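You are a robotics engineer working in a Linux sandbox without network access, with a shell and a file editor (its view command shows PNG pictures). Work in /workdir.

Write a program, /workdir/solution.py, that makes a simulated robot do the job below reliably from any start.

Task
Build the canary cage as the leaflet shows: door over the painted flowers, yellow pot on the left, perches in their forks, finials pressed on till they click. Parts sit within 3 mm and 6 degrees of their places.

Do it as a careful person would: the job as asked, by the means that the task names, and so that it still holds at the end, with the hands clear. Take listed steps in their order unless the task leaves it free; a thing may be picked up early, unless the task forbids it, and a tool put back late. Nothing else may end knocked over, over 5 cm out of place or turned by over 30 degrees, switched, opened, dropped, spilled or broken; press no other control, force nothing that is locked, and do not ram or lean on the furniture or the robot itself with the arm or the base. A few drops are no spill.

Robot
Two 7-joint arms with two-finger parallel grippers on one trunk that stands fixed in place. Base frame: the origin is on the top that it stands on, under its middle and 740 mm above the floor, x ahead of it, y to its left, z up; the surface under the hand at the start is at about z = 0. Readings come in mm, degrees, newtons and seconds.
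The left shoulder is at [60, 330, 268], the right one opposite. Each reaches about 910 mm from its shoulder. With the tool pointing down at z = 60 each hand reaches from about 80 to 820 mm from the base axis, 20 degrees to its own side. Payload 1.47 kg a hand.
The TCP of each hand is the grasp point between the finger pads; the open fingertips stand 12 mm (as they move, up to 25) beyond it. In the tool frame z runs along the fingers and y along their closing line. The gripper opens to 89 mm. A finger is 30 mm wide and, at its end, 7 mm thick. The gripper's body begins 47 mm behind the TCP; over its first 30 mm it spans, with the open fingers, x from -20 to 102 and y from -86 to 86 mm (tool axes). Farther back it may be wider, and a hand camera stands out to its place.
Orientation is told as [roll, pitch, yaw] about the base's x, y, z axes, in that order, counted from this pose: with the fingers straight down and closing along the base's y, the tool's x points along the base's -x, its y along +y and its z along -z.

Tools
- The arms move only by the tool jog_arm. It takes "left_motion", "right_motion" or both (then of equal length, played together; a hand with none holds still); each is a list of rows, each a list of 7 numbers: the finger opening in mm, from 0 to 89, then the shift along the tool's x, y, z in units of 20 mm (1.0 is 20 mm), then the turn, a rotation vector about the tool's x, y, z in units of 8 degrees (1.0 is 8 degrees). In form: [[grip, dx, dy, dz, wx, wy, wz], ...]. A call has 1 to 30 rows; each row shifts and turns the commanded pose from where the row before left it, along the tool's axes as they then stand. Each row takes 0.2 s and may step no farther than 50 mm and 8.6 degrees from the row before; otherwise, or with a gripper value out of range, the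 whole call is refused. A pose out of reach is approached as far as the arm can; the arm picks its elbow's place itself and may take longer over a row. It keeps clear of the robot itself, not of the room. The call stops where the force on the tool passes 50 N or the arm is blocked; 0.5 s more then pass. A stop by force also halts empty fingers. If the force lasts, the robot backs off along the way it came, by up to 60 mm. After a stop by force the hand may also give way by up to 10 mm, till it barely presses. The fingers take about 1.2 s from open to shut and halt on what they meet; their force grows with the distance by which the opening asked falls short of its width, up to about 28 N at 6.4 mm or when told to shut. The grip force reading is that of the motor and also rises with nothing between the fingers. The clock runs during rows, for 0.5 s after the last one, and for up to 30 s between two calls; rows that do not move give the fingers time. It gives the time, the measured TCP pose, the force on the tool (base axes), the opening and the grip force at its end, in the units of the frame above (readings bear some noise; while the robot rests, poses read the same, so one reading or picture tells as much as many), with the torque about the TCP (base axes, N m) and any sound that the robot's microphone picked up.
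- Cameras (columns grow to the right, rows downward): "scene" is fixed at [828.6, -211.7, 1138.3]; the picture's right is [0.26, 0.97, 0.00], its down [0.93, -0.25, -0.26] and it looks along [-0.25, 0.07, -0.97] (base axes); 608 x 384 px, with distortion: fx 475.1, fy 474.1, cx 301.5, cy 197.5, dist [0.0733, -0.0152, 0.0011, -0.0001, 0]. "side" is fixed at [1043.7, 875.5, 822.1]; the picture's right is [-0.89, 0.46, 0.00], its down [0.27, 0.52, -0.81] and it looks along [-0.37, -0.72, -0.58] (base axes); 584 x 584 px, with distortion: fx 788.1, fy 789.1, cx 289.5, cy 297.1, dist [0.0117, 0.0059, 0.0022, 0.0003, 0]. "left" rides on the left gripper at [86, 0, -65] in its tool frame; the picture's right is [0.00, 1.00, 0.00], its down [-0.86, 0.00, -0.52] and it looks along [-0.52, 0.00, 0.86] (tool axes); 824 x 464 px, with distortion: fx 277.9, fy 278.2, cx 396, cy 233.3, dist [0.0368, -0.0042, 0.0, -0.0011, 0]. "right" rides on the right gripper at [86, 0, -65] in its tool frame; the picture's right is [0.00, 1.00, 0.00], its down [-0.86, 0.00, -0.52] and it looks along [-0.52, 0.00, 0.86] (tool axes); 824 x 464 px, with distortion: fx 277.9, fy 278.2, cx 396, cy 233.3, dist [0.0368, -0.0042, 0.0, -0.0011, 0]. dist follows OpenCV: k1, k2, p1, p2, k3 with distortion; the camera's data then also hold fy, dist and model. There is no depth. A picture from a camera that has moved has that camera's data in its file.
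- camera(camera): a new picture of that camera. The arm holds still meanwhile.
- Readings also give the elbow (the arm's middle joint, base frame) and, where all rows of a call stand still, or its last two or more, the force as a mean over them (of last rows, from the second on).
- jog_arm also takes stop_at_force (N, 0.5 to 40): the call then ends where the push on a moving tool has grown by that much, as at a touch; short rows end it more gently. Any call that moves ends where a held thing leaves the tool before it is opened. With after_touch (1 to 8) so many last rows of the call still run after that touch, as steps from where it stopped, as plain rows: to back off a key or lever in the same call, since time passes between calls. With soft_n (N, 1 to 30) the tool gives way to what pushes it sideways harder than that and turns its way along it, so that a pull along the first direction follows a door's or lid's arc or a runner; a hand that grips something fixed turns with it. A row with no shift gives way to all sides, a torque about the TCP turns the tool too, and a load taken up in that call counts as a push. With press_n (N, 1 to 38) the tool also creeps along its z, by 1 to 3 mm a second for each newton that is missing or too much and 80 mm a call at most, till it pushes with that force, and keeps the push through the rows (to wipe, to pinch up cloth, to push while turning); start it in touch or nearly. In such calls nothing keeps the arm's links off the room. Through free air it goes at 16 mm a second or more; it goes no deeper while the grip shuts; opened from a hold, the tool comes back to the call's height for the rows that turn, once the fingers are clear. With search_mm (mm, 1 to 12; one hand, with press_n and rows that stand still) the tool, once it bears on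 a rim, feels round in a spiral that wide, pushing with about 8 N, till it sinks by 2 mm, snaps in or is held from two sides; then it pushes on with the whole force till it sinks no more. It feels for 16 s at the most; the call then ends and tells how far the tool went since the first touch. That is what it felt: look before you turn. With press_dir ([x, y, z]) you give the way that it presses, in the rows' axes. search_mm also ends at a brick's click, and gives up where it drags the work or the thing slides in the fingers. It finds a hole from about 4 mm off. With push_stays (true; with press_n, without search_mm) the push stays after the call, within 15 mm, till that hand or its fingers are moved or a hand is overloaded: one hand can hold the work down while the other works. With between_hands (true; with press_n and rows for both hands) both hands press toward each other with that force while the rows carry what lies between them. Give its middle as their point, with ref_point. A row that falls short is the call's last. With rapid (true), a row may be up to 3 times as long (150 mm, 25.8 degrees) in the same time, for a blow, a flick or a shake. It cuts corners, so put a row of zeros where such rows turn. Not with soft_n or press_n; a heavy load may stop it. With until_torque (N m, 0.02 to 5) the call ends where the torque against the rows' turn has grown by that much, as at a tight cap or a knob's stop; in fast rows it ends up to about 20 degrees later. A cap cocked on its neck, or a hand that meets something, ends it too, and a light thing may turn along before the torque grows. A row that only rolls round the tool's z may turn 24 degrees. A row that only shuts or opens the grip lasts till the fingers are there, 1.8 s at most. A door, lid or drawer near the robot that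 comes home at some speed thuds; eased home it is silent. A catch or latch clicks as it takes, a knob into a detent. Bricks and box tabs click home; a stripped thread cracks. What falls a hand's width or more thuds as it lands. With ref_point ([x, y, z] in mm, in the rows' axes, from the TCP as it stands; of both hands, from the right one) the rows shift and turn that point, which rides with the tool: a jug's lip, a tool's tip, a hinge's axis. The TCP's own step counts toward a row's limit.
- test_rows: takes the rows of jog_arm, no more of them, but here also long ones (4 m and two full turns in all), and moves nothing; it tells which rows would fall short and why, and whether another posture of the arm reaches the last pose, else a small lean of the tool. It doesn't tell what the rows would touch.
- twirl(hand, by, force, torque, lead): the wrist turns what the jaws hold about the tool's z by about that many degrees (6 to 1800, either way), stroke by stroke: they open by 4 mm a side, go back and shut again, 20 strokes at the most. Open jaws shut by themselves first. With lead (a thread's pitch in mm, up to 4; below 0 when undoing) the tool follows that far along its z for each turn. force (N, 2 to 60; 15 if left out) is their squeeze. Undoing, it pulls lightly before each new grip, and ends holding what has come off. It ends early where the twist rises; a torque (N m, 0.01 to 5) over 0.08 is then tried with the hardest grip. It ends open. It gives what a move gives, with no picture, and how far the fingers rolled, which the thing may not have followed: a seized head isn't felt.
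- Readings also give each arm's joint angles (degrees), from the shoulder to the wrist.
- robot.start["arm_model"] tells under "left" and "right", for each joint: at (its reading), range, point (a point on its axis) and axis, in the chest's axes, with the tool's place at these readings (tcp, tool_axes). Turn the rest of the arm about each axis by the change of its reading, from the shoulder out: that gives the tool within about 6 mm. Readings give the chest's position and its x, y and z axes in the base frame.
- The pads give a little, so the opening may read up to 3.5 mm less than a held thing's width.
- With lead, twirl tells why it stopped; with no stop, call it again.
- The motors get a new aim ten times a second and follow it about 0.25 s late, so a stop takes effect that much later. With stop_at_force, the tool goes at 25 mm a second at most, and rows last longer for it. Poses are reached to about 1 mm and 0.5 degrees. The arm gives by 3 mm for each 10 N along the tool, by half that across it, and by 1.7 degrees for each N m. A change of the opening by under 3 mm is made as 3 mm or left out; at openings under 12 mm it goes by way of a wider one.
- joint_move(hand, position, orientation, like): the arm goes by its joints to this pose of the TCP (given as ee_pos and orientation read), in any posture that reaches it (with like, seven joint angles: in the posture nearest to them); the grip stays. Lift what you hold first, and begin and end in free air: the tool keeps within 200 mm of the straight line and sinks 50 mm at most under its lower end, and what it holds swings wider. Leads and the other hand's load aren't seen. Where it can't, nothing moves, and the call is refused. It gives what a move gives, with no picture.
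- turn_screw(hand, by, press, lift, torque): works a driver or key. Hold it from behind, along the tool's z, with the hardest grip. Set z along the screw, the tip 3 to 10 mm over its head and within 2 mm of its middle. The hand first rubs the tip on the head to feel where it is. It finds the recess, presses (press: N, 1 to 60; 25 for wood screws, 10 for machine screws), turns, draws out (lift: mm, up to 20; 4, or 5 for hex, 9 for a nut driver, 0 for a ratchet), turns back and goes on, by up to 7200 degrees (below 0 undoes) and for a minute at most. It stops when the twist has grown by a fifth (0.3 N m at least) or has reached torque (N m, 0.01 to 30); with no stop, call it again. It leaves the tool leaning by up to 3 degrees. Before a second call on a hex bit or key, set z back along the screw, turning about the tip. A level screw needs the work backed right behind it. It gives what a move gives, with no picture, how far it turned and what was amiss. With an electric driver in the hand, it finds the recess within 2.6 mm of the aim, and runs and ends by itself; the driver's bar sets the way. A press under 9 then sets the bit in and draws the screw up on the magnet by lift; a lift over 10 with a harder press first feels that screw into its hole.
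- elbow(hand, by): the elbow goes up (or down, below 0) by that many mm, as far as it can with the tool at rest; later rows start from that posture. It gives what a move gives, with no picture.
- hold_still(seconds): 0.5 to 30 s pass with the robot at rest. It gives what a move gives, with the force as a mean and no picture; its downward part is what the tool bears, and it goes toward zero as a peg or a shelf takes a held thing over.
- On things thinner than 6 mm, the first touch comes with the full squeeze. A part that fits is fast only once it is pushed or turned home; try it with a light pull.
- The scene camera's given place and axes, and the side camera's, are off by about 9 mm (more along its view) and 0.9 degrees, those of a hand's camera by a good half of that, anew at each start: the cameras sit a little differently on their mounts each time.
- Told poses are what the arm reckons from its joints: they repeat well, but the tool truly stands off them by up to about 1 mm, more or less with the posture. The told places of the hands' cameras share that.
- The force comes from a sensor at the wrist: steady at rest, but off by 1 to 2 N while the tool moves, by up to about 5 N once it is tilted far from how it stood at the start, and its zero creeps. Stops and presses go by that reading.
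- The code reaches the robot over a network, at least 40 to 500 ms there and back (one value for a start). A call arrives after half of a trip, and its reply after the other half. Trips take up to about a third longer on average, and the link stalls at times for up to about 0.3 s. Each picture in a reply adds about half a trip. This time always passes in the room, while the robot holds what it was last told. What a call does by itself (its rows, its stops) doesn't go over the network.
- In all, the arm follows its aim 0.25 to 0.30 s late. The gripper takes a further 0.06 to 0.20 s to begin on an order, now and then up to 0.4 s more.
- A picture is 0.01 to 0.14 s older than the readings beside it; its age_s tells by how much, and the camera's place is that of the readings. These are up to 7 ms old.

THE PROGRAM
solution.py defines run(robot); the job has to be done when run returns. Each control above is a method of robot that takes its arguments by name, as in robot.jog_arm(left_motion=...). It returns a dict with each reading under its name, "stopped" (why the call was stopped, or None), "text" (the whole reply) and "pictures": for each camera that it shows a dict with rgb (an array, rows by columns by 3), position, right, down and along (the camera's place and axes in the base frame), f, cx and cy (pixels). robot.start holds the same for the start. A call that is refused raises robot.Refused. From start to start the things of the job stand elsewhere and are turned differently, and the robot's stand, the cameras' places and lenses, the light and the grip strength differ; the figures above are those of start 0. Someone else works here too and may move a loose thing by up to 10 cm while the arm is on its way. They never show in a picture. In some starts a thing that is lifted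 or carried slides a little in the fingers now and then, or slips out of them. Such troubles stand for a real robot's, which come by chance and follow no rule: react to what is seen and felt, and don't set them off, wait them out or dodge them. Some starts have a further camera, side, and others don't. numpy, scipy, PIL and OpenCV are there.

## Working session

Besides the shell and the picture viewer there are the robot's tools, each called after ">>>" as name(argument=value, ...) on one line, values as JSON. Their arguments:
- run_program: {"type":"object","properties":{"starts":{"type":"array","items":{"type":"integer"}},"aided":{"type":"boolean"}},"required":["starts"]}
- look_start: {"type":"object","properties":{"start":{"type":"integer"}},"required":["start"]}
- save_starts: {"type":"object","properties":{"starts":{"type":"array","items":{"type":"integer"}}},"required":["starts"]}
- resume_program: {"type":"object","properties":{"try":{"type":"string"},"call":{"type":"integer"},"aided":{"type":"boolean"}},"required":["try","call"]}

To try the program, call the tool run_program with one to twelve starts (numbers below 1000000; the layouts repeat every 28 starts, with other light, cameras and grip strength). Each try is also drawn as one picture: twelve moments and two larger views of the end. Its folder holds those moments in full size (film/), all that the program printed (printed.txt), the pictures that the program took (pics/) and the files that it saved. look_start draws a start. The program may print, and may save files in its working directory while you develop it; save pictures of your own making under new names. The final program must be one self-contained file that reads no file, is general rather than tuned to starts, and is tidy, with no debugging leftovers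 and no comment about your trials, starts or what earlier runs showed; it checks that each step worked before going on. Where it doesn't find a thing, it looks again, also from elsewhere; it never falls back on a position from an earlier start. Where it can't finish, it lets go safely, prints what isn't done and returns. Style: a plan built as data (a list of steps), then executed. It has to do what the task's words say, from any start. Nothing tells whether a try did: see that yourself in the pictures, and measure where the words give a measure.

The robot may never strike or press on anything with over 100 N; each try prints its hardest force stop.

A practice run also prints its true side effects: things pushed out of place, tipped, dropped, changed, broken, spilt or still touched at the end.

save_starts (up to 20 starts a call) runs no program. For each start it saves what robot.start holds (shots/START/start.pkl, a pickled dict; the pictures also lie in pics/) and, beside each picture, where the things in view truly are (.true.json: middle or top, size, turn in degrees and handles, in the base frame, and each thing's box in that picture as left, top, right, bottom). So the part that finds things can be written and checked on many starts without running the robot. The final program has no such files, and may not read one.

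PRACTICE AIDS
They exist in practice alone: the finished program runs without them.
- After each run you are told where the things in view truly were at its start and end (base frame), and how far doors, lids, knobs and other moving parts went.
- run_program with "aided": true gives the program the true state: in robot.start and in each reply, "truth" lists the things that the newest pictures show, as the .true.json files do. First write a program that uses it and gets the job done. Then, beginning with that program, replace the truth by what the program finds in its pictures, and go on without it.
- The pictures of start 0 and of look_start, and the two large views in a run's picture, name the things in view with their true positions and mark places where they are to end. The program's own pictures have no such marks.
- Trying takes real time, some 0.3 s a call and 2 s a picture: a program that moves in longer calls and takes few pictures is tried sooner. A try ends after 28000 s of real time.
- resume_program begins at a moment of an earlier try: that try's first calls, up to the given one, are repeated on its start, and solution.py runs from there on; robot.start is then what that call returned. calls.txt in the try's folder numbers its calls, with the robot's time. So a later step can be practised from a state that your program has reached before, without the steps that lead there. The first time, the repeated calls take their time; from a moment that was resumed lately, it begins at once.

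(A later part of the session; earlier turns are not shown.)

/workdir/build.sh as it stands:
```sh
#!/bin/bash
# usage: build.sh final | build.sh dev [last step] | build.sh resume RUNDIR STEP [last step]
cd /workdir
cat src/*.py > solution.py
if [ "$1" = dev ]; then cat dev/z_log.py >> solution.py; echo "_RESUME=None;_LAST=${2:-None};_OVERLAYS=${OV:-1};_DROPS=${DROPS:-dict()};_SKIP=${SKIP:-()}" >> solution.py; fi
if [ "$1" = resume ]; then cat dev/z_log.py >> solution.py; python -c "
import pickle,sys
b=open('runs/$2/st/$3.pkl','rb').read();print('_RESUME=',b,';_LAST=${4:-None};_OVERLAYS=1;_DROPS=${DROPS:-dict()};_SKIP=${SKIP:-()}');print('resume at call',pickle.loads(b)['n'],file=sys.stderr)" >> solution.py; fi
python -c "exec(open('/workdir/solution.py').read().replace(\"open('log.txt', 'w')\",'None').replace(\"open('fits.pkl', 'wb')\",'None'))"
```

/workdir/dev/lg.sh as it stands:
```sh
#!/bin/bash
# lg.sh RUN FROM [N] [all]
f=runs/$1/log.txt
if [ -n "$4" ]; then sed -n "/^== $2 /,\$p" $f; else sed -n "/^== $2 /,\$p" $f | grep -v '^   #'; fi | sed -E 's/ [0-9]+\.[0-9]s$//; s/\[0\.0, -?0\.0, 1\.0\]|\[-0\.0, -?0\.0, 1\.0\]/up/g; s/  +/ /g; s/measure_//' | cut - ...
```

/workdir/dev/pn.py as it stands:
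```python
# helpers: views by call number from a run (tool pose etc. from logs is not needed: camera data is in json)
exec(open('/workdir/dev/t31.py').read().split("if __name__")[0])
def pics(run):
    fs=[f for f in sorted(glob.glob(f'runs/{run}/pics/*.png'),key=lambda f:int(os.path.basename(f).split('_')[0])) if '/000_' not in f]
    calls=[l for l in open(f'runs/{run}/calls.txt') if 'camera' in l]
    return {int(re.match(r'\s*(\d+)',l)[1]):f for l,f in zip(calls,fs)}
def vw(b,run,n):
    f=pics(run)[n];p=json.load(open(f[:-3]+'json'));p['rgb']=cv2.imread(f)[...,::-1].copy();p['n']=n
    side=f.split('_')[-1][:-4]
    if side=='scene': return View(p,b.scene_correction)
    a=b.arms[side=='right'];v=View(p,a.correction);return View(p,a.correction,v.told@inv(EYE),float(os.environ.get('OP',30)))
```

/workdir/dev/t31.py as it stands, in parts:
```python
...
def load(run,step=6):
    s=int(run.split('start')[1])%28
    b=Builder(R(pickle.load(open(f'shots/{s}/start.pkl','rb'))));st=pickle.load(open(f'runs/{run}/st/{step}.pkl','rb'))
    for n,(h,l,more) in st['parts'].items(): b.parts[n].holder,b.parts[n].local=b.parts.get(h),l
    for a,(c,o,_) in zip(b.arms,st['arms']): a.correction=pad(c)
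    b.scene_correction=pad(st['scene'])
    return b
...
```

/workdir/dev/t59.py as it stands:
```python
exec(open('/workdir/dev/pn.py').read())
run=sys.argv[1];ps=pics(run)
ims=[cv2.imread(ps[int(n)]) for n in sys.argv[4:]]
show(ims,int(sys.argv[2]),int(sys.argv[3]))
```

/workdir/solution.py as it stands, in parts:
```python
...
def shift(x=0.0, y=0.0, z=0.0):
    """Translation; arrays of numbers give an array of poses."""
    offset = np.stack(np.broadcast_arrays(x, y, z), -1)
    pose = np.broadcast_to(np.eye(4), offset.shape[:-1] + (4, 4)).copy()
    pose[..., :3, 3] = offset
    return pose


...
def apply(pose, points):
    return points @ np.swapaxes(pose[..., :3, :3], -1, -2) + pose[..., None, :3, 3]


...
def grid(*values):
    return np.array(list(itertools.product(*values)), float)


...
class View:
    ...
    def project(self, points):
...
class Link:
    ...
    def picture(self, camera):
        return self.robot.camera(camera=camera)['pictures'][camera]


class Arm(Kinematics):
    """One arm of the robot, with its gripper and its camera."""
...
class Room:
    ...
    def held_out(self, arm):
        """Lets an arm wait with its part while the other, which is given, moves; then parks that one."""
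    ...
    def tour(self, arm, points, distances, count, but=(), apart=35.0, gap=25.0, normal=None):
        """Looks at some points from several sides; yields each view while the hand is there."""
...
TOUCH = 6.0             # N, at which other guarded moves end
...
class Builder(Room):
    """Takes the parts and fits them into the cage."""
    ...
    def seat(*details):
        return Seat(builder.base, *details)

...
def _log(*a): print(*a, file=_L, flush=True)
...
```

View /workdir/v/a.png

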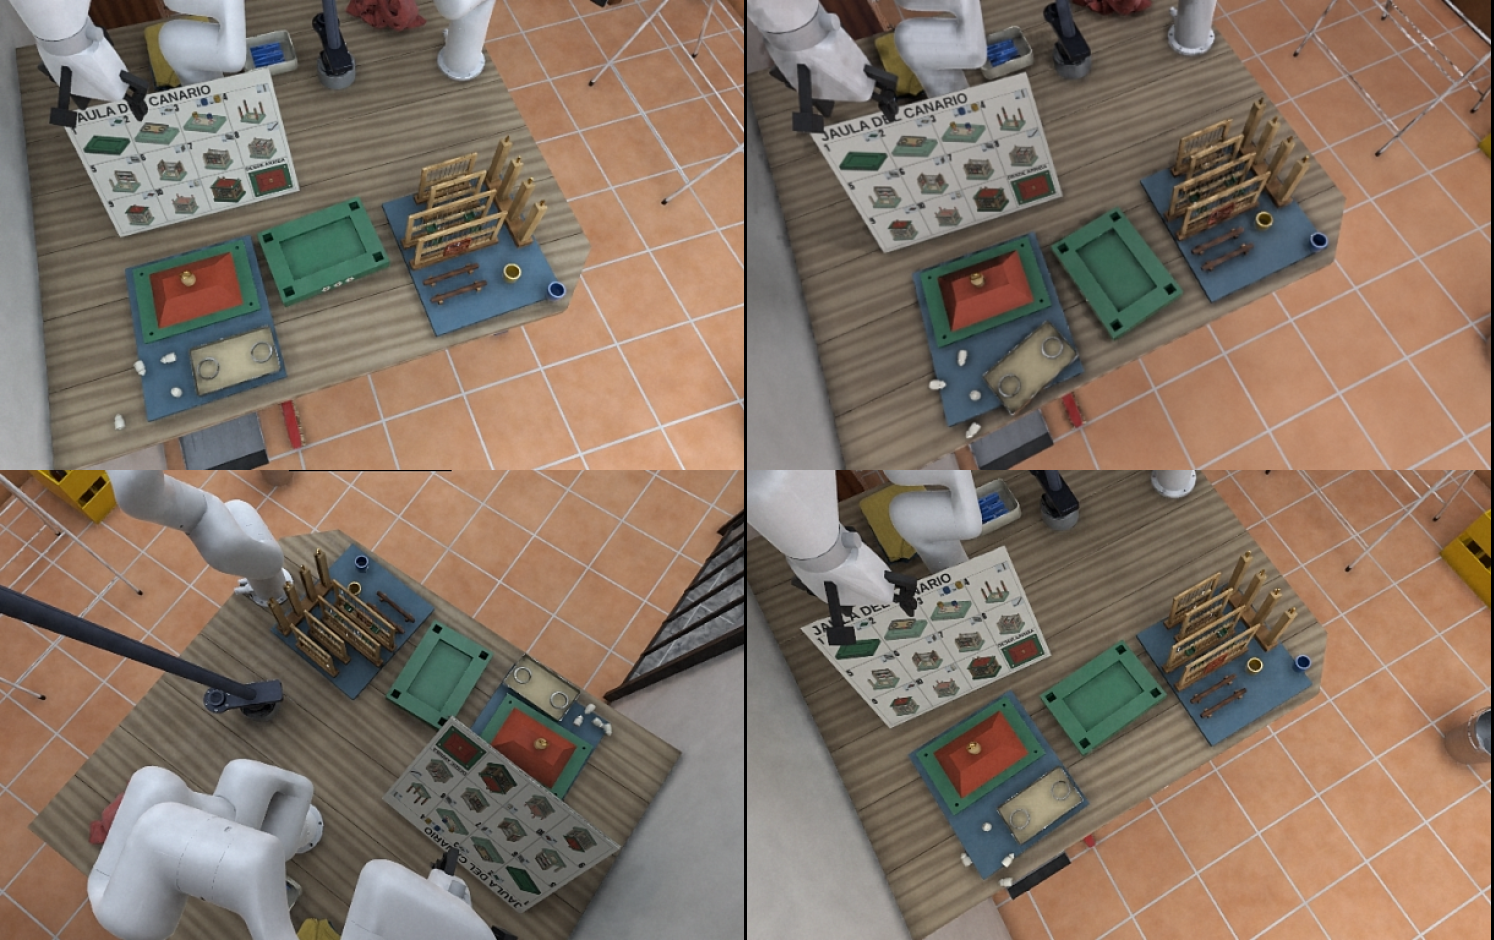

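```bash
cd /workdir; python - <<'E'
import json
j=json.load(open('shots/8/pics/000_scene.true.json'))
T=j.get('things',j) if isinstance(j,dict) else j
print(type(j), list(j)[:8] if isinstance(j,dict) else '')
for t in T:
    if 'finial' in str(t.get('name')) or 'tray' in str(t.get('name')): print(t)
print([t['name'] for t in T])
E
ls runs/034_start73 runs/034_start73/film; W=170 dev/lg.sh 034_start73 14 70 | grep -v "fit load"
```

```text
<class 'dict'> ['time_s', 'things']
{'name': 'floor tray', 'centre': [678.0, -417.0, 23.0], 'size': [170.0, 100.0, 18.0], 'yaw': 90.0, 'tilt': 0, 'foot_top_z': [14.0, 32.0], 'box': [111, 185, 180, 232]}
{'name': 'finial', 'centre': [705.0, -540.0, 29.0], 'size': [18.0, 18.0, 29.0], 'yaw': 90.0, 'tilt': 0, 'foot_top_z': [14.0, 43.0], 'box': [97, 203, 106, 211]}
['cage base', 'floor tray', 'cage roof', 'corner post', 'corner post', 'corner post', 'corner post', 'door panel', 'back panel', 'end panel', 'end panel', 'perch', 'perch', 'seed pot', 'water pot', 'finial']
runs/034_start73:
calls.txt
film
film.png
fits.pkl
log.txt
ov
pics
printed.txt
solution.py
st

runs/034_start73/film:
00_0s.png
01_34s.png
02_69s.png
03_103s.png
04_196s.png
05_270s.png
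06_419s.png
07_573s.png
08_744s.png
09_870s.png
10_1017s.png
11_1166s.png
== 14 back panel fitted call 414 real 1054
 LEG back panel right final c3.3 at[-28. 0. 145.6] z[0.0, 0.0, -1.0] (533.9 96.7 15.0|-88.9|[0.0, 0.01, 1.0])>(590.4 -162.4 34.4|95.9|up)
 > take
 fit look_again<seize back panel pics[423] sup 0.65 n177 d[ 0.5 -0.3 0. -0.4 -0.2 -0.5] -> (533.6 96.2 15.0|-89.5|[0.01, 0.01, 1.0]) 0.1s 
 fit look_again<seize back panel pics[428] sup 0.68 n165 d[-0.5 3.3 0.2 1.3 0.4 0. ] -> (536.9 96.7 15.2|-89.5|[-0.01, 0.0, 1.0]) 0.1s 
 > put
 > aim
 fit cage<aim base pics[436] sup 0.66 n500 d[ 1.3 1. 1.4 -0. 0. -0.5] -> (522.0 -168.6 1.4|-84.7|up) 0.4s 
 > look_across
 fit look_across<aim base pics[441] sup 0.75 n193 d[-3.1 -2.8 0.1 -0.1 -0.1 0.6] -> (518.9 -171.4 0.1|-84.1|up) 0.3s 
 fit look_across<g back panel pics[441] sup 0.61 n235 d[ 0.6 -2.3 -0.1 0.1 0.5 0.4] -> (586.9 -136.0 230.9|96.4|[-0.01, 0.01, 1.0]) 0.2s 
 fit look_across<g back panel pics[441] sup 0.61 n234 d[ 0.7 -2.3 -0.2 0.1 0.5 0.2] -> (586.8 -136.0 230.9|96.6|[-0.01, 0.01, 1.0]) 0.2s 
 fit look_across<g back panel pics[441] sup 0.60 n235 d[ 0.9 -2.5 -0.1 0.1 -2.4 0.3] -> (586.8 -136.0 230.9|96.4|[-0.01, 0.01, 1.0]) 0.2s 
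 fit cage<aim base pics[447] sup 0.71 n431 d[ 0.1 -0. 1.3 -0.1 0. -0. ] -> (522.1 -168.6 1.3|-84.7|up) 0.4s 
 fit cage<aim base pics[450] sup 0.75 n395 d[ 0. -0.1 1.3 -0.1 -0. 0. ] -> (522.1 -168.7 1.3|-84.7|up) 0.4s 
 fit cage<aim base pics[453] sup 0.74 n418 d[-0.2 -0.2 1.4 -0.1 0. -0. ] -> (521.9 -169.0 1.4|-84.7|up) 0.4s 
 < aim True
 > lower
 < lower False
 > aim
 fit cage<aim base pics[470] sup 0.77 n430 d[-0.3 0.5 1.3 -0. 0. 0.1] -> (521.6 -168.5 1.3|-84.6|up) 0.5s 
 > look_across
 fit look_across<aim base pics[475] sup 0.74 n193 d[-2.2 -2.6 -0.2 -0.1 -0. 0.5] -> (519.4 -171.1 -0.2|-84.1|up) 0.4s 
 fit look_across<g back panel pics[475] sup 0.58 n237 d[ 0.2 -1.6 -1.5 0.1 -0.2 1.4] -> (589.3 -133.6 233.0|94.3|up) 0.2s 
 fit look_across<g back panel pics[475] sup 0.58 n237 d[ 0.2 -1.6 -1.5 0.1 -0.2 1.4] -> (589.3 -133.6 233.0|94.3|up) 0.2s 
 fit look_across<g back panel pics[475] sup 0.58 n238 d[ 0.1 -1.6 -1.5 0.1 -0.2 1.4] -> (589.3 -133.6 233.0|94.3|up) 0.2s 
 fit cage<aim base pics[481] sup 0.76 n391 d[ 0.8 -0.4 1.3 -0.2 -0.1 -0. ] -> (522.4 -168.9 1.3|-84.6|up) 0.4s 
 < aim True
 > lower
 < lower False
 > aim
 fit cage<aim base pics[502] sup 0.76 n431 d[-0.5 0.4 1.2 -0.1 -0. 0. ] -> (521.9 -168.6 1.2|-84.6|up) 0.5s 
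 > look_across
 fit look_across<aim base pics[507] sup 0.76 n186 d[-2.4 -3. -0.4 -0.1 0. 0.6] -> (519.4 -171.6 -0.4|-84.0|up) 0.3s 
 fit look_across<g back panel pics[507] sup 0.59 n240 d[-0.4 -2.1 -1.2 0.7 -0.1 1.5] -> (591.2 -134.1 232.8|94.6|[-0.01, 0.0, 1.0]) 0.2s 
 fit look_across<g back panel pics[507] sup 0.59 n240 d[-0.4 -2.1 -1.2 0.7 -0.1 1.4] -> (591.2 -134.2 232.8|94.6|[-0.01, 0.0, 1.0]) 0.2s 
 fit look_across<g back panel pics[507] sup 0.58 n243 d[-0.1 -1.9 -0.8 0.6 -0.1 1.5] -> (591.2 -134.1 232.8|94.5|[-0.01, 0.0, 1.0]) 0.2s 
 fit cage<aim base pics[513] sup 0.75 n403 d[ 0.1 -0.1 1.2 -0.1 -0.1 0. ] -> (522.0 -168.7 1.2|-84.6|up) 0.5s 
 < aim True
 > lower
 < lower False
 > aim
 fit cage<aim base pics[530] sup 0.78 n427 d[ 0.2 -0.4 1.2 -0.1 -0. -0. ] -> (522.2 -169.1 1.2|-84.7|up) 0.4s 
 > look_across
 fit look_across<aim base pics[535] sup 0.78 n192 d[-3.1 -2.2 -0.1 -0.2 -0. 0.5] -> (519.1 -171.4 -0.1|-84.2|up) 0.3s 
 fit look_across<g back panel pics[535] sup 0.58 n233 d[ 0.2 -2.6 -0.9 0.7 -0.2 1.6] -> (590.8 -131.9 232.9|94.6|[-0.01, -0.01, 1.0]) 0.2s 
 fit look_across<g back panel pics[535] sup 0.58 n233 d[ 0.2 -2.5 -0.9 0.7 -0.2 1.6] -> (590.8 -131.9 232.9|94.6|[-0.01, -0.01, 1.0]) 0.2s 
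 fit look_across<g back panel pics[535] sup 0.58 n233 d[-4.1 -2.7 -0.3 0.7 2.8 1.6] -> (590.8 -131.9 232.9|94.6|[-0.01, -0.01, 1.0]) 0.2s 
 fit cage<aim base pics[541] sup 0.77 n408 d[-0.2 0.5 1.4 -0.1 -0. -0. ] -> (522.1 -168.6 1.4|-84.7|up) 0.4s 
 < aim True
 > lower
 < lower False
 !! Trouble the back panel does not go in
 > recover
 > put
 > aim
 > look_across
 fit look_across<g back panel pics[566] sup 0.55 n229 d[-0.2 1.3 0.6 0. -1.2 0.3] -> (537.5 93.7 80.2|-91.7|[-0.01, 0.02, 1.0]) 0.2s 
 fit look_across<g back panel pics[566] sup 0.55 n231 d[-0.3 1.3 0.6 0.1 -1.2 0.3] -> (537.3 93.7 80.1|-91.6|[-0.01, 0.02, 1.0]) 0.2s 
```

View /workdir/runs/034_start73/film.png

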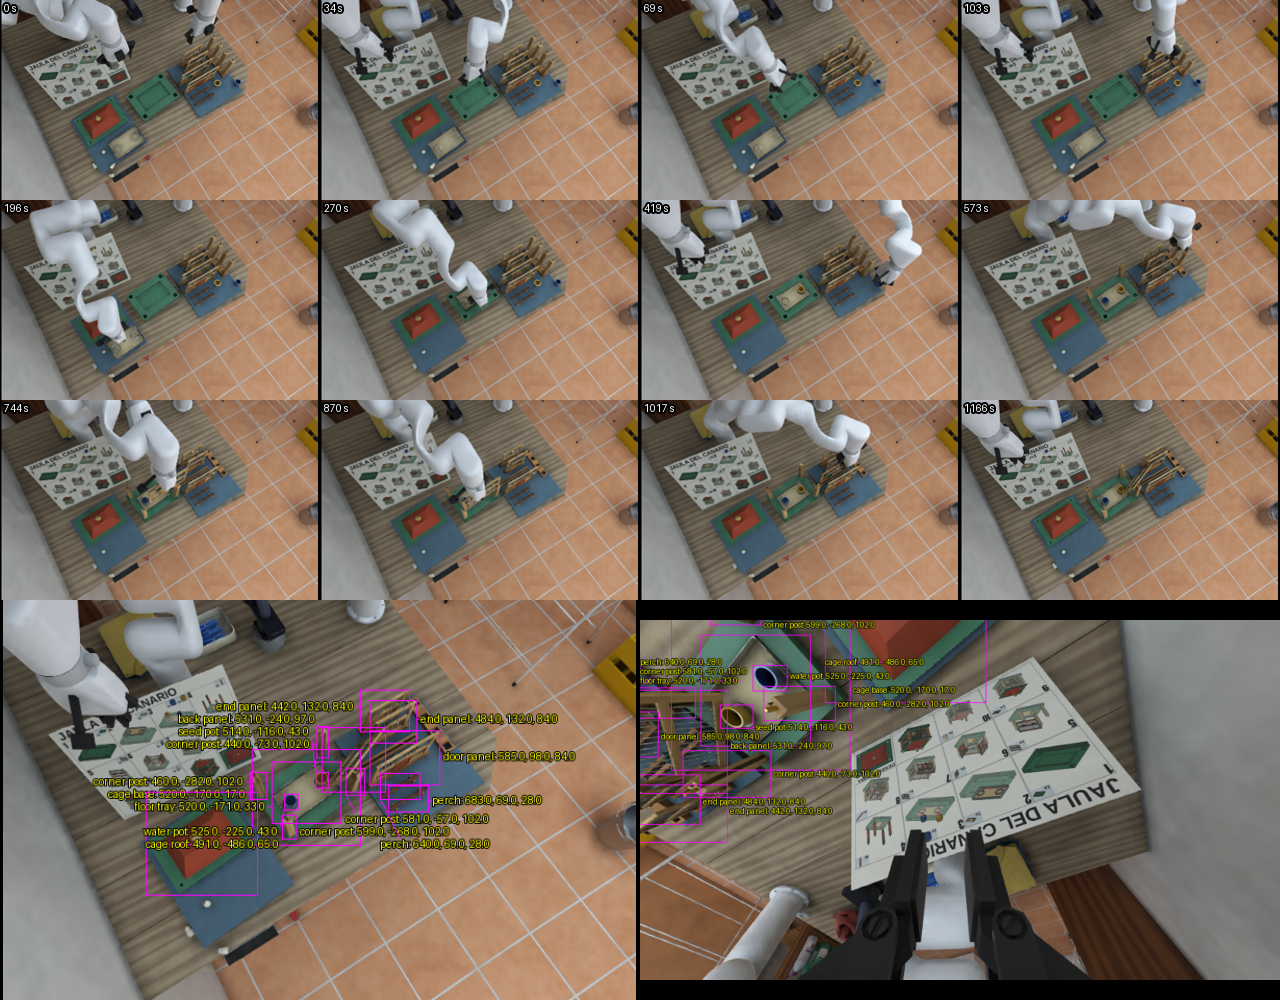

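```bash
cd /workdir; awk '/^== 14/{f=1} f&&/> lower/{n++} f&&(n==1||n==2)&&/#|lower/' runs/034_start73/log.txt | awk '/> lower/{p=1} p{print} /< lower/{p=0}' | cut -c1-125; echo; grep -A14 "^== 1[0-3]" runs/034_start73/log.txt | grep LEG | cut -c1-170; grep "sits_right<" runs/034_start73/log.txt | cut -c1-170
```

```text
 > lower
   #455 t708 jog r6 [ 595.7 -198.   329.4] w6.0 F[ 0.3 -0.2  0.8] j3=-3 {'stop_at_force': 6.0}  
   #456 t711 jog r11 [ 595.5 -197.7  320. ] w6.0 F[ 0.2 -0.3  0.5] j3=-3 {'stop_at_force': 3.0}  
   #457 t712 jog r1 [ 595.3 -200.2  319.6] w6.0 F[0.2 0.  0.7] j3=-3 {'stop_at_force': 6.0}  
   #458 t714 jog r9 [ 595.2 -194.   318.4] w6.0 F[-0.1 -0.4  2.5] j3=-3 {'stop_at_force': 3.0} stopped in row 9 (right hand):
   #459 t715 jog r2 [ 595.3 -199.3  317.5] w6.0 F[0.3 0.3 0.5] j3=-3 {'stop_at_force': 6.0}  
   #460 t718 jog r9 [ 595.  -191.9  314.7] w6.0 F[-0.3 -0.2  0.7] j3=-2 {'stop_at_force': 3.0}  
   #461 t718 jog r1 [ 594.8 -190.7  312.5] w6.0 F[ 0.  -0.3  0.7] j3=-2   
   #462 t722 jog r15 [ 594.5 -191.3  251.9] w6.0 F[-0.1  0.1  0.4] j3=-2 {'stop_at_force': 6.0}  
   #463 t726 jog r17 [ 595.4 -191.5  201.5] w6.0 F[-0.6  0.4 -1.9] j3=-2 {'stop_at_force': 6.0} stopped in row 15 (right hand
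   #464 t728 jog r16 [ 595.8 -191.6  199.2] w6.0 F[-0.3  0.2  0.8] j3=-2 {'stop_at_force': 6.0} stopped in row 7 (right hand)
 < lower False
 > lower
   #483 t759 jog r6 [ 594.  -196.5  330.2] w6.0 F[ 0.2 -0.4  0.5] j3=-3 {'stop_at_force': 6.0}  
   #484 t761 jog r10 [ 595.1 -196.3  324.7] w6.0 F[-0.1 -0.2  1.8] j3=-3 {'stop_at_force': 3.0} stopped in row 9 (right hand)
   #485 t762 jog r2 [ 595.8 -196.9  329.3] w6.0 F[ 0.2 -0.5  0.4] j3=-3 {'stop_at_force': 6.0}  
   #486 t765 jog r11 [ 596.  -196.9  325.1] w6.0 F[ 0.2 -0.2  1.9] j3=-3 {'stop_at_force': 3.0} stopped in row 9 (right hand)
   #487 t766 jog r2 [ 593.2 -196.8  329.8] w6.0 F[-0.3 -0.4  0.3] j3=-3 {'stop_at_force': 6.0}  
   #488 t768 jog r11 [ 592.9 -197.4  320.3] w6.0 F[ 0.  -0.3  0.6] j3=-3 {'stop_at_force': 3.0}  
   #489 t769 jog r1 [ 593.3 -198.7  319.1] w6.0 F[ 0.  -0.2  0.5] j3=-3 {'stop_at_force': 6.0}  
   #490 t772 jog r9 [ 593.5 -193.   317.9] w6.0 F[ 0.  -0.7  2.2] j3=-3 {'stop_at_force': 3.0} stopped in row 9 (right hand):
   #491 t773 jog r2 [ 594.  -199.4  318. ] w6.0 F[0.  0.  0.2] j3=-3 {'stop_at_force': 6.0}  
   #492 t775 jog r9 [ 593.1 -192.2  314.2] w6.0 F[-0.1 -0.1  0.4] j3=-3 {'stop_at_force': 3.0}  
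   #493 t776 jog r1 [ 592.8 -190.2  312. ] w6.0 F[-0.2 -0.3  0.5] j3=-3   
   #494 t780 jog r15 [ 592.9 -190.9  252.3] w6.0 F[-0.1 -0.2  0.4] j3=-3 {'stop_at_force': 6.0}  
   #495 t784 jog r17 [ 593.9 -191.6  199.8] w6.0 F[ 0.2 -1.  -2.1] j3=-3 {'stop_at_force': 6.0} stopped in row 16 (right hand
   #496 t785 jog r14 [ 594.  -191.2  198. ] w6.0 F[ 0.2 -2.  -1. ] j3=-3 {'stop_at_force': 6.0} stopped in row 7 (right hand)
 < lower False

 LEG post 1 left final c3.1 at[  0.   0. 167.] z[0.0, 0.0, -1.0] (605.9 256.1 13.7|91.1|[0.0, 0.01, 1.0])>(439.3 -72.0 10.6|-84.1|[0.0, 0.0, 1.0]) 0.3s
 LEG post 2 left final c3.1 at[  0.   0. 167.] z[0.0, 0.0, -1.0] (550.9 255.1 14.0|91.1|[0.0, 0.01, 1.0])>(439.3 -72.0 10.6|-84.1|[0.0, 0.0, 1.0]) 0.2s
 LEG post 3 left final c3.1 at[  0.   0. 167.] z[0.0, 0.0, -1.0] (495.9 254.1 14.2|91.1|[0.0, 0.01, 1.0])>(439.3 -72.0 10.6|-84.1|[0.0, 0.0, 1.0]) 0.2s
 LEG post 4 left final c3.1 at[  0.   0. 167.] z[0.0, 0.0, -1.0] (440.9 253.0 14.5|91.1|[0.0, 0.01, 1.0])>(439.3 -72.0 10.6|-84.1|[0.0, 0.0, 1.0]) 0.2s
 LEG post 1 left final c3.1 at[  0.   0. 167.] z[0.0, 0.0, -1.0] (605.9 256.1 13.7|91.1|[0.0, 0.01, 1.0])>(439.3 -72.0 10.6|-84.1|[0.0, 0.0, 1.0]) 0.3s
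 LEG post 2 left final c3.8 at[  0.    3.9 166.4] z[-0.0, -0.26, -0.97] (550.9 255.1 14.0|91.1|[0.0, 0.01, 1.0])>(462.3 -280.9 9.9|6.0|[-0.0, -0.0, 1.0]) 0.2s
 LEG post 3 left final c3.8 at[  0.    3.9 166.4] z[-0.0, -0.26, -0.97] (495.9 254.1 14.2|91.1|[0.0, 0.01, 1.0])>(462.3 -280.9 9.9|6.0|[-0.0, -0.0, 1.0]) 0.2s
 LEG post 4 right final c3.5 at[ -3.9   0.  166.4] z[0.26, -0.0, -0.97] (440.9 253.0 14.5|91.1|[0.0, 0.01, 1.0])>(462.3 -280.9 9.9|6.0|[-0.0, -0.0, 1.0]) 0.2s
 LEG post 4 right final c3.5 at[ -3.9   0.  166.4] z[0.26, -0.0, -0.97] (440.9 253.0 14.5|91.1|[0.0, 0.01, 1.0])>(462.3 -280.9 9.9|6.0|[-0.0, -0.0, 1.0]) 0.2s
 LEG post 2 right final c5.4 at[ -7.5   0.  164.9] z[0.5, -0.0, -0.87] (550.9 255.1 14.0|91.1|[0.0, 0.01, 1.0])>(600.2 -266.6 11.3|95.3|[-0.0, -0.0, 1.0]) 0.3s
 LEG post 3 right final c4.3 at[ -3.9   0.  166.4] z[0.26, -0.0, -0.97] (495.9 254.1 14.2|91.1|[0.0, 0.01, 1.0])>(600.2 -266.6 11.3|95.3|[-0.0, -0.0, 1.0]) 0.3s
 LEG post 3 right final c4.3 at[ -3.9   0.  166.4] z[0.26, -0.0, -0.97] (495.9 254.1 14.2|91.1|[0.0, 0.01, 1.0])>(600.2 -266.6 11.3|95.3|[-0.0, -0.0, 1.0]) 0.3s
 LEG post 2 left final c3.1 at[  0.   0. 167.] z[0.0, 0.0, -1.0] (550.9 255.1 14.0|91.1|[0.0, 0.01, 1.0])>(581.6 -59.6 12.0|-174.8|[0.0, -0.0, 1.0]) 0.2s
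  fit sits_right<g tray pics[193] sup 0.75 n132 d[-0.4 -0.8 -0.2 -0.1 -0.3 -0.3] -> (520.4 -170.7 24.9|95.1|[-0.0, -0.0, 1.0]) 0.1s 
  fit sits_right<g yellow pot pics[232] sup 0.85 n108 d[-0.3  0.3  0.1  0.1  0.3 -0. ] -> (514.5 -114.9 28.2|-114.4|[0.0, -0.0, 1.0]) 0.1s 
  fit sits_right<g blue pot pics[275] sup 0.95 n92 d[-0.2  1.  -0.4  0.8  0.1 -0. ] -> (525.3 -222.7 27.6|-69.1|[0.01, -0.01, 1.0]) 0.1s 
  fit sits_right<g post pics[309] sup 0.81 n109 d[ 0.5  0.8 -0.6 -0.4  0.3  0.4] -> (440.4 -71.9 9.7|-83.6|[0.0, 0.01, 1.0]) 0.1s 
  fit sits_right<g post pics[352] sup 0.72 n102 d[-0.1 -0.5  0.6  0.   0.   0.4] -> (460.7 -280.2 11.5|5.8|[-0.0, -0.0, 1.0]) 0.1s 
  fit sits_right<g post pics[382] sup 0.77 n101 d[ 0.4  0.5 -0.6  0.3 -0.2  0.8] -> (601.2 -267.8 11.0|96.0|[-0.0, -0.01, 1.0]) 0.1s 
  fit sits_right<g post pics[414] sup 0.78 n87 d[ 0.  -0.2 -0.8  0.1 -1.2  0.5] -> (581.6 -58.0 9.4|-173.7|[-0.02, -0.0, 1.0]) 0.1s 
```

```bash
cd /workdir; python dev/t59.py 034_start73 420 2 441 453 470 475
```

```text
(no output)
```

View /workdir/v/a.png

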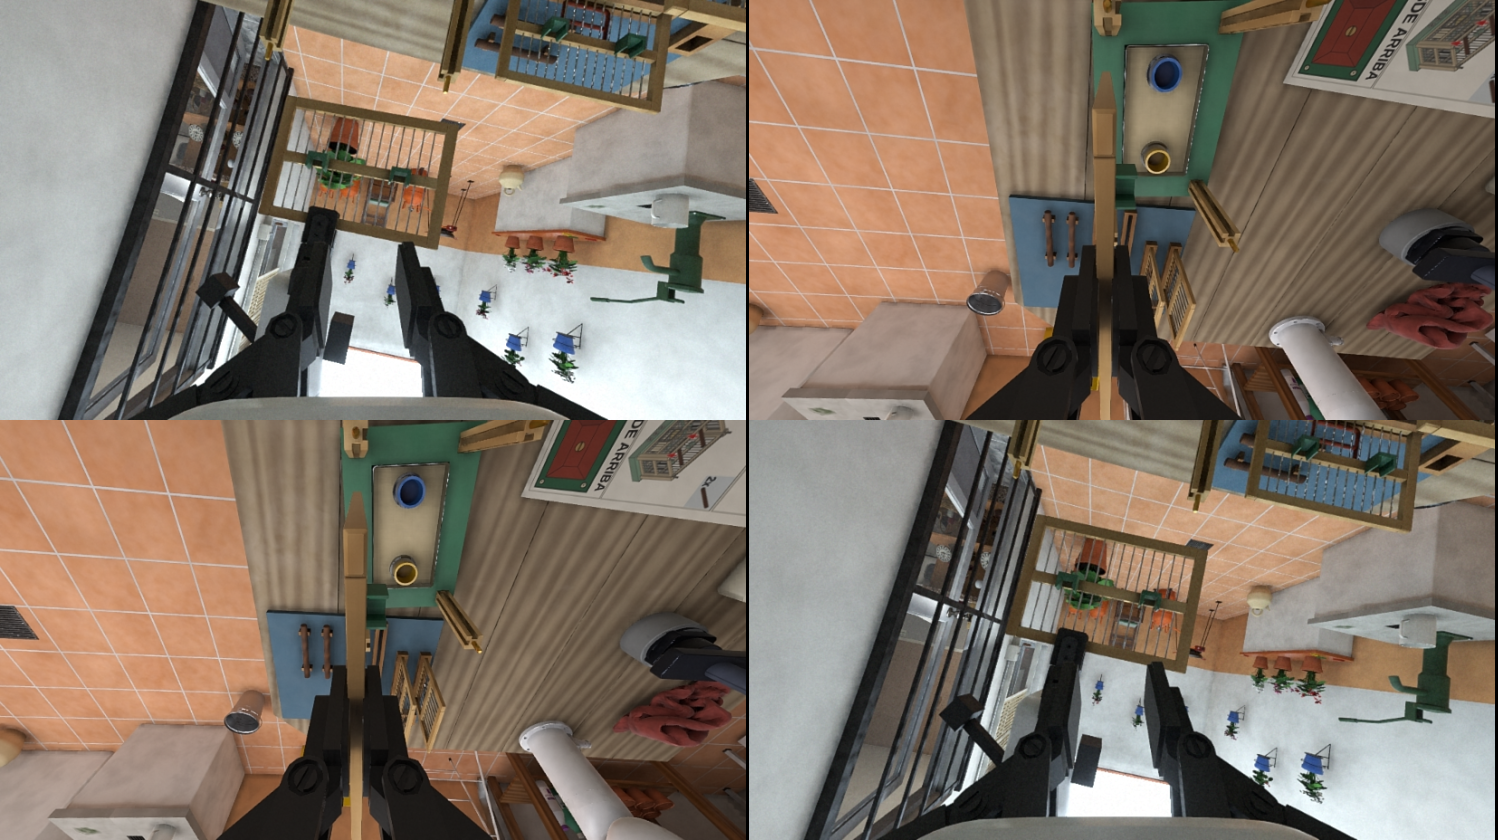

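```bash
cd /workdir; cat > dev/t67.py <<'E'
import re,sys,glob
# panel lowerings: number of feel strokes, last heights
for d in sorted(glob.glob('/workdir/runs/'+sys.argv[1])):
    step=0;on=False;out=[]
    for l in open(d+'/log.txt'):
        if l.startswith('=='): step=int(l.split()[1])
        if 14<=step<=17:
            if l.startswith(' > lower'): on=True;mv=[]
            elif l.startswith(' < lower'):
                on=False;ok='True' in l
                st=[(int(m[0]),m[1]) for m in mv if m[2]]
                out.append('%d:%s%s'%(step,'ok' if ok else 'FAIL',[ (round(z-mv[0][0])) for z,n,s in mv if s] ))
            elif on and '#' in l:
                m=re.search(r'jog [lr](\d+) \[(.*?)\]',l)
                if m: mv.append((float(m[2].split()[2]),int(m[1]),'stopped' in l))
    print(d[-7:],' '.join(out).replace(', ',','))
E
python dev/t67.py '034_*'
```

```text
start56 14:ok[] 15:ok[] 16:FAIL[-11,-11,-12,-11,-12,-12,-12,-12,-12] 16:FAIL[-12,-13,-13,-13,-14,-13,-13,-13,-14] 16:FAIL[-12,-12,-13,-13,-12,-13,-129,-130] 16:FAIL[-4,-4,-12,-12,-13,-12,-13,-14,-13,-13,-13] 16:FAIL[-3,-3,-3,-3,-3,-3,-4,-3,-4,-4,-5,-4,-4] 16:FAIL[-5,-4,-4,-5,-5,-4,-5,-4,-5,-4,-5,-4,-5] 16:FAIL[-3,-3,-3,-3,-3,-3,-3,-3,-3,-3,-3,-3,-3] 16:FAIL[-4,-4,-4,-5,-4,-4,-4,-4,-4,-4,-4,-4,-4]
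start57 
start58 14:ok[] 15:ok[] 16:FAIL[-142] 16:FAIL[-8,-8,-8,-8,-8] 16:ok[] 17:ok[]
start62 14:ok[] 15:ok[] 16:FAIL[-11,-127,-130] 16:FAIL[-11,-129,-130] 16:ok[-10,-11,-11,-10,-11,-12,-12] 17:ok[]
start63 14:ok[] 15:ok[-150] 16:ok[] 17:ok[]
start64 14:FAIL[-5,-11,-13,-14,-13,-14,-23] 14:ok[] 15:ok[] 16:ok[-11,-148] 17:ok[-6,-5]
start67 14:ok[] 15:ok[-11,-148] 16:ok[-148] 17:FAIL[-12,-131,-131] 17:ok[-12,-148]
start68 14:ok[-150] 15:ok[-12,-150] 16:ok[] 17:ok[]
start69 14:ok[-6,-14] 15:ok[-12,-13] 16:ok[] 17:ok[-12]
start70 14:ok[] 15:ok[-149] 16:ok[] 17:FAIL[-13,-25] 17:ok[-13]
start72 14:FAIL[-11,-12,-13,-15,-13,-26] 14:ok[-1,-1,-1,-15] 14:ok[-5,-5] 15:FAIL[-12,-128,-128] 15:FAIL[-12,-129,-133] 15:FAIL[-12,-128,-133] 15:ok[] 16:ok[-9,-10,-10,-10,-11,-146] 17:ok[]
start73 14:FAIL[-11,-128,-130] 14:FAIL[-6,-5,-12,-130,-132] 14:FAIL[-12,-127,-130] 14:FAIL[-6,-13,-128,-128] 14:FAIL[-4,-4,-4,-5,-4,-4,-4,-4,-4,-5,-4,-4,-5] 14:FAIL[-5,-4,-4,-4,-3,-5,-4,-5,-5,-5,-5,-5,-4] 14:FAIL[-6,-5,-6,-6,-5,-6,-6,-6,-6,-5,-6,-5,-5] 14:FAIL[-5,-5,-5,-5,-5,-5,-5,-5,-5,-6,-5,-5,-5]
```

```bash
cd /workdir; W=160 dev/lg.sh 034_start56 16 400 | grep -v -E "fit load|look_across<g|^ > (aim|put|look_across|lower)|< aim True" | head -60
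```

```text
== 16 end panel fitted call 471 real 1186
 LEG end panel 2 right final c3.9 at[ 0.2 -0. 132.7] z[0.17, -0.0, -0.98] (474.1 140.9 14.6|92.4|up)>(668.5 -163.5 34.4|94.6|up)
 > take
 fit look_again<seize end pics[475] sup 0.71 n93 d[-0.4 -0.8 -0. -1. -0.2 0.2] -> (475.0 140.5 14.6|92.5|[-0.02, -0.0, 1.0]) 0.1s 
 fit look_again<seize end pics[480] sup 0.57 n104 d[-1.8 1.2 0.2 0.3 0.2 -0. ] -> (473.9 138.7 14.7|92.5|[-0.01, 0.0, 1.0]) 0.1s 
 fit cage<aim base pics[487] sup 0.53 n483 d[ 0.6 -0.2 0.2 -0. -0.1 0. ] -> (564.5 -172.1 0.2|4.6|up) 0.5s 
 fit look_across<aim base pics[491] sup 0.74 n176 d[-0.3 2.5 -0.4 0. 0. -0.3] -> (564.2 -169.6 -0.4|4.3|up) 0.3s 
 fit cage<aim base pics[496] sup 0.62 n422 d[-0.3 0.1 -0.2 -0. -0.1 0. ] -> (564.2 -171.9 -0.2|4.6|up) 0.4s 
 < lower False
 fit cage<aim base pics[523] sup 0.59 n407 d[ 0.5 0.1 0.5 0. -0.1 0.1] -> (564.8 -171.9 0.5|4.6|up) 0.5s 
 fit look_across<aim base pics[527] sup 0.76 n184 d[-0.9 2.3 -0.1 0. 0.1 -0.3] -> (563.8 -169.6 -0.1|4.3|up) 0.3s 
 fit cage<aim base pics[532] sup 0.61 n456 d[-0.3 0.2 0.4 0.1 -0.2 -0. ] -> (564.5 -171.6 0.4|4.6|up) 0.4s 
 < lower False
 fit cage<aim base pics[559] sup 0.66 n425 d[-0.3 -0.5 0.4 -0. -0.1 0.1] -> (564.2 -172.1 0.4|4.7|up) 0.4s 
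 fit look_across<aim base pics[563] sup 0.76 n215 d[ 0.4 2.9 -0.3 -0.1 -0.2 -0.6] -> (564.6 -169.2 -0.3|4.1|up) 0.4s 
 fit cage<aim base pics[568] sup 0.65 n437 d[ 0.3 0. 0.6 -0.1 -0.1 -0.1] -> (564.5 -172.1 0.6|4.6|up) 0.5s 
 < lower False
 fit cage<aim base pics[595] sup 0.65 n458 d[-0. 0.3 0.1 0.1 -0.1 -0. ] -> (564.5 -171.7 0.1|4.6|up) 0.5s 
 fit look_across<aim base pics[599] sup 0.79 n217 d[ 0.3 2. -0.7 -0. -0.1 -0.4] -> (564.9 -169.7 -0.7|4.2|up) 0.4s 
 fit cage<aim base pics[604] sup 0.66 n446 d[-0.3 -0.3 0.1 0. -0.1 -0. ] -> (564.2 -172.1 0.1|4.6|up) 0.5s 
 < lower False
 !! Trouble the end panel 2 does not go in
 > recover
 !! NoWay the left arm has no clear way
 !! NoWay the left arm has no clear way
 < lower False
 !! NoWay the left arm has no clear way
 !! NoWay the left arm has no clear way
 < lower False
 !! NoWay the left arm has no clear way
 !! NoWay the left arm has no clear way
 < lower False
 !! NoWay the left arm has no clear way
 !! NoWay the left arm has no clear way
 < lower False
 !! Trouble the end panel 2 does not go in
 > set_down
 > locate
 fit check_racks<inspect back panel pics[827, 831, 835, 839, 844] sup 0.64 n844 d[-1. -1.5 -0.6 3.4 0.1 -0.1] -> (582.0 109.3 14.0|92.2|[0.06, 0.01, 1.0]) 0.5s 
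 fit check_racks<inspect back panel pics[827, 831, 835, 839, 844] sup 0.64 n846 d[-0.8 -1.3 -0.4 6.9 0.1 -0.1] -> (581.8 109.5 14.2|92.3|[0.06, 0.0, 1.0]) 0.5s 
 fit check_racks<inspect back panel pics[827, 831, 835, 839, 844] sup 0.64 n846 d[-0.8 -1.3 -0.6 -0. 0.1 -0.1] -> (581.8 109.5 13.9|92.3|[0.06, 0.01, 1.0]) 0.5s
 recognise end pics[827, 831, 835, 839, 844] r140 0.78/0.57/827(578.5 26.1 31.5|89.5|[-1.0, 0.01, -0.03]) 0.74/0.50/859(439.8 27.5 30.8|-90.5|[1.0, -0.01, 0.01]
 fit check_racks<inspect back panel pics[847, 850, 856] sup 0.53 n342 d[ 0. 1. -1. 0.6 -0.4 -0.1] -> (580.7 109.5 13.3|92.2|[0.07, -0.0, 1.0]) 0.2s 
 fit check_racks<inspect back panel pics[847, 850, 856] sup 0.53 n344 d[-0.1 1.1 -1. 4.1 -0.3 -0.1] -> (580.7 109.4 13.3|92.2|[0.07, -0.0, 1.0]) 0.2s 
 fit check_racks<inspect back panel pics[847, 850, 856] sup 0.52 n344 d[-0.2 0.8 -1. -2.9 -0.3 -0.1] -> (580.9 109.3 13.3|92.2|[0.07, -0.0, 1.0]) 0.2s 
 recognise end pics[847, 850, 856] r15 0.87/0.55/542(576.7 26.2 33.6|89.4|[-1.0, 0.01, -0.04]) 0.82/0.49/550(438.8 27.6 28.9|-90.5|[1.0, -0.01, 0.03]) 0.80/0.55
 LEG end panel 2 left relay c8.7 at[-57.5 -20.4 37. ] z[0.0, 1.0, -0.0] (576.7 26.2 33.6|89.4|[-1.0, 0.01, -0.04])>(453.5 30.9 315.0|174.6|[-0.6, -0.42, 0.69])
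 LEG end panel 2 right final c8.7 at[ -2. 0. 145.5] z[0.17, -0.0, -0.98] (453.5 30.9 315.0|174.6|[-0.6, -0.42, 0.69])>(668.9 -163.6 34.3|94.6|up)
 > take
 fit look_again<seize end pics[862] sup 0.66 n150 d[ 1. -0.2 0.1 -0.2 0.2 0.1] -> (577.7 26.0 33.4|89.5|[-1.0, 0.01, -0.04]) 0.1s 
 fit look_again<seize end pics[866] sup 0.68 n135 d[-0.3 0.2 0.1 0.2 0.6 -0. ] -> (577.4 26.3 32.9|89.5|[-1.0, 0.01, -0.03]) 0.1s 
 fit look_again<seize end pics[871] sup 0.63 n119 d[-0.4 -0.1 -0. -0. -0.3 0.1] -> (577.0 26.2 33.2|89.5|[-1.0, 0.01, -0.03]) 0.1s 
 > hand_over
 !! NoWay the left arm has no clear way
 > recover
 !! NoWay the left arm has no clear way
 > set_down
 !! NoWay the left arm has no clear way
 !! NoWay the left arm has no clear way
 !! NoWay the left arm has no clear way
```

```bash
cd /workdir; ./build.sh resume 034_start73 14 15; cat >> solution.py <<'E'

def _peek(b, arm, pt, tag):
    with b.held_out(arm) as w:
        for v in b.tour(w, pt + grid((-5,5),(-5,5),[0]), (110,140,180), 2, [arm.load], 50, 12):
            T=_S['truth']; T=T.get('things') if isinstance(T,dict) else T
            _log(' PEEK', tag, v.picture['n'], v.project(pt[None])[0], [(t['name'][:6],np.array(t['centre']).tolist(),t['yaw'],t['tilt']) for t in T or [] if ('post' in t['name'] and t['centre'][0]>540) or 'back' in t['name']])
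_th = Builder.thread
def _thread(self, arm, seat, goal):
    pt = apply(seat.pose, np.array([[98,0,141],[-98,0,141]])); pt = pt[pt[:,1].argmax()]
    n=[0]; car=Arm.carry
    def carry(a, pose, step=25.0, guard=None):
        r = car(a, pose, step, guard)
        n[0]+=1
        if n[0]>=3 and n[0]<=7: _peek(self, arm, pt, 'move%d stop%d'%(n[0],r))
        return r
    Arm.carry=carry
    r=_th(self, arm, seat, goal); Arm.carry=car
    _peek(self, arm, pt, 'swayed')
    arm.carry(shift(z=6) @ r, 4, TOUCH); _peek(self, arm, pt, 'down')
    arm.carry(shift(z=168) @ r, 8); _peek(self, arm, pt, 'up')
    raise SystemError
Builder.thread=_thread
E
```

```text
resume at call 414
```

>>> resume_program(try="034_start73", call=414, aided=true)

```text
start 73: the program ran to its end; ended at 925 s after 176 calls; force stops 0; side effects: cage finial0 on the floor; cage back panel is still touched; picture: runs/035_start73/film.png
truly, at the start (base frame, mm): cage base middle [518.0, -170.0, 17.0], turned -85.0 degrees; floor tray middle [667.0, -425.0, 23.0], turned 94.0 degrees; cage roof middle [491.0, -486.0, 65.0], turned 94.0 degrees; corner post middle [444.0, 255.0, 106.0], turned 91.0 degrees; corner post middle [499.0, 255.0, 106.0], turned 91.0 degrees; corner post middle [554.0, 256.0, 106.0], turned 91.0 degrees; corner post middle [609.0, 256.0, 106.0], turned 91.0 degrees; door panel middle [585.0, 98.0, 84.0], turned 91.0 degrees; back panel middle [542.0, 98.0, 84.0], turned -89.0 degrees; end panel middle [485.0, 132.0, 84.0], turned 91.0 degrees; end panel middle [437.0, 132.0, 84.0], turned 91.0 degrees; perch middle [640.0, 69.0, 28.0], turned 91.0 degrees; perch middle [683.0, 69.0, 28.0], turned 91.0 degrees; seed pot middle [644.0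, 184.0, 29.0], turned 91.0 degrees; water pot middle [698.0, 287.0, 29.0], turned -156.0 degrees; finial middle [735.0, -539.0, 23.0], turned 107.0 degrees
truly, at the end (base frame, mm): cage base middle [520.0, -170.0, 17.0], turned -85.0 degrees; floor tray middle [520.0, -170.0, 33.0], turned -85.0 degrees; cage roof middle [491.0, -486.0, 65.0], turned 94.0 degrees; corner post middle [460.0, -282.0, 102.0], turned 5.0 degrees; corner post middle [599.0, -268.0, 102.0], turned 95.0 degrees; corner post middle [579.0, -59.0, 102.0], turned -175.0 degrees; corner post middle [441.0, -72.0, 102.0], turned -84.0 degrees; door panel middle [585.0, 98.0, 84.0], turned 91.0 degrees; back panel middle [583.0, -162.0, 272.0], turned 95.0 degrees; end panel middle [485.0, 132.0, 84.0], turned 91.0 degrees; end panel middle [437.0, 132.0, 84.0], turned 91.0 degrees; perch middle [640.0, 69.0, 28.0], turned 91.0 degrees; perch middle [683.0, 69.0, 28.0], turned 91.0 degrees; seed pot middle [514.0, -115.0, 43.0], turned -42.0 degrees; water pot middle [525.0, -225.0, 43.0], turned -141.0 degrees; finial middle [1367.0, -745.0, -732.0], turned -58.0 degrees
CRASH back panel fitted ('drop', None); return _lo(self, *a)
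                                                       ~~~^^^^^^^^^^
  File "solution.py", line 2173, in lower
    home = (self.thread if seat.grooved else self.enter)(arm, seat, goal)
  File "solution.py", line 2607, in _thread
    raise SystemError
SystemError
```

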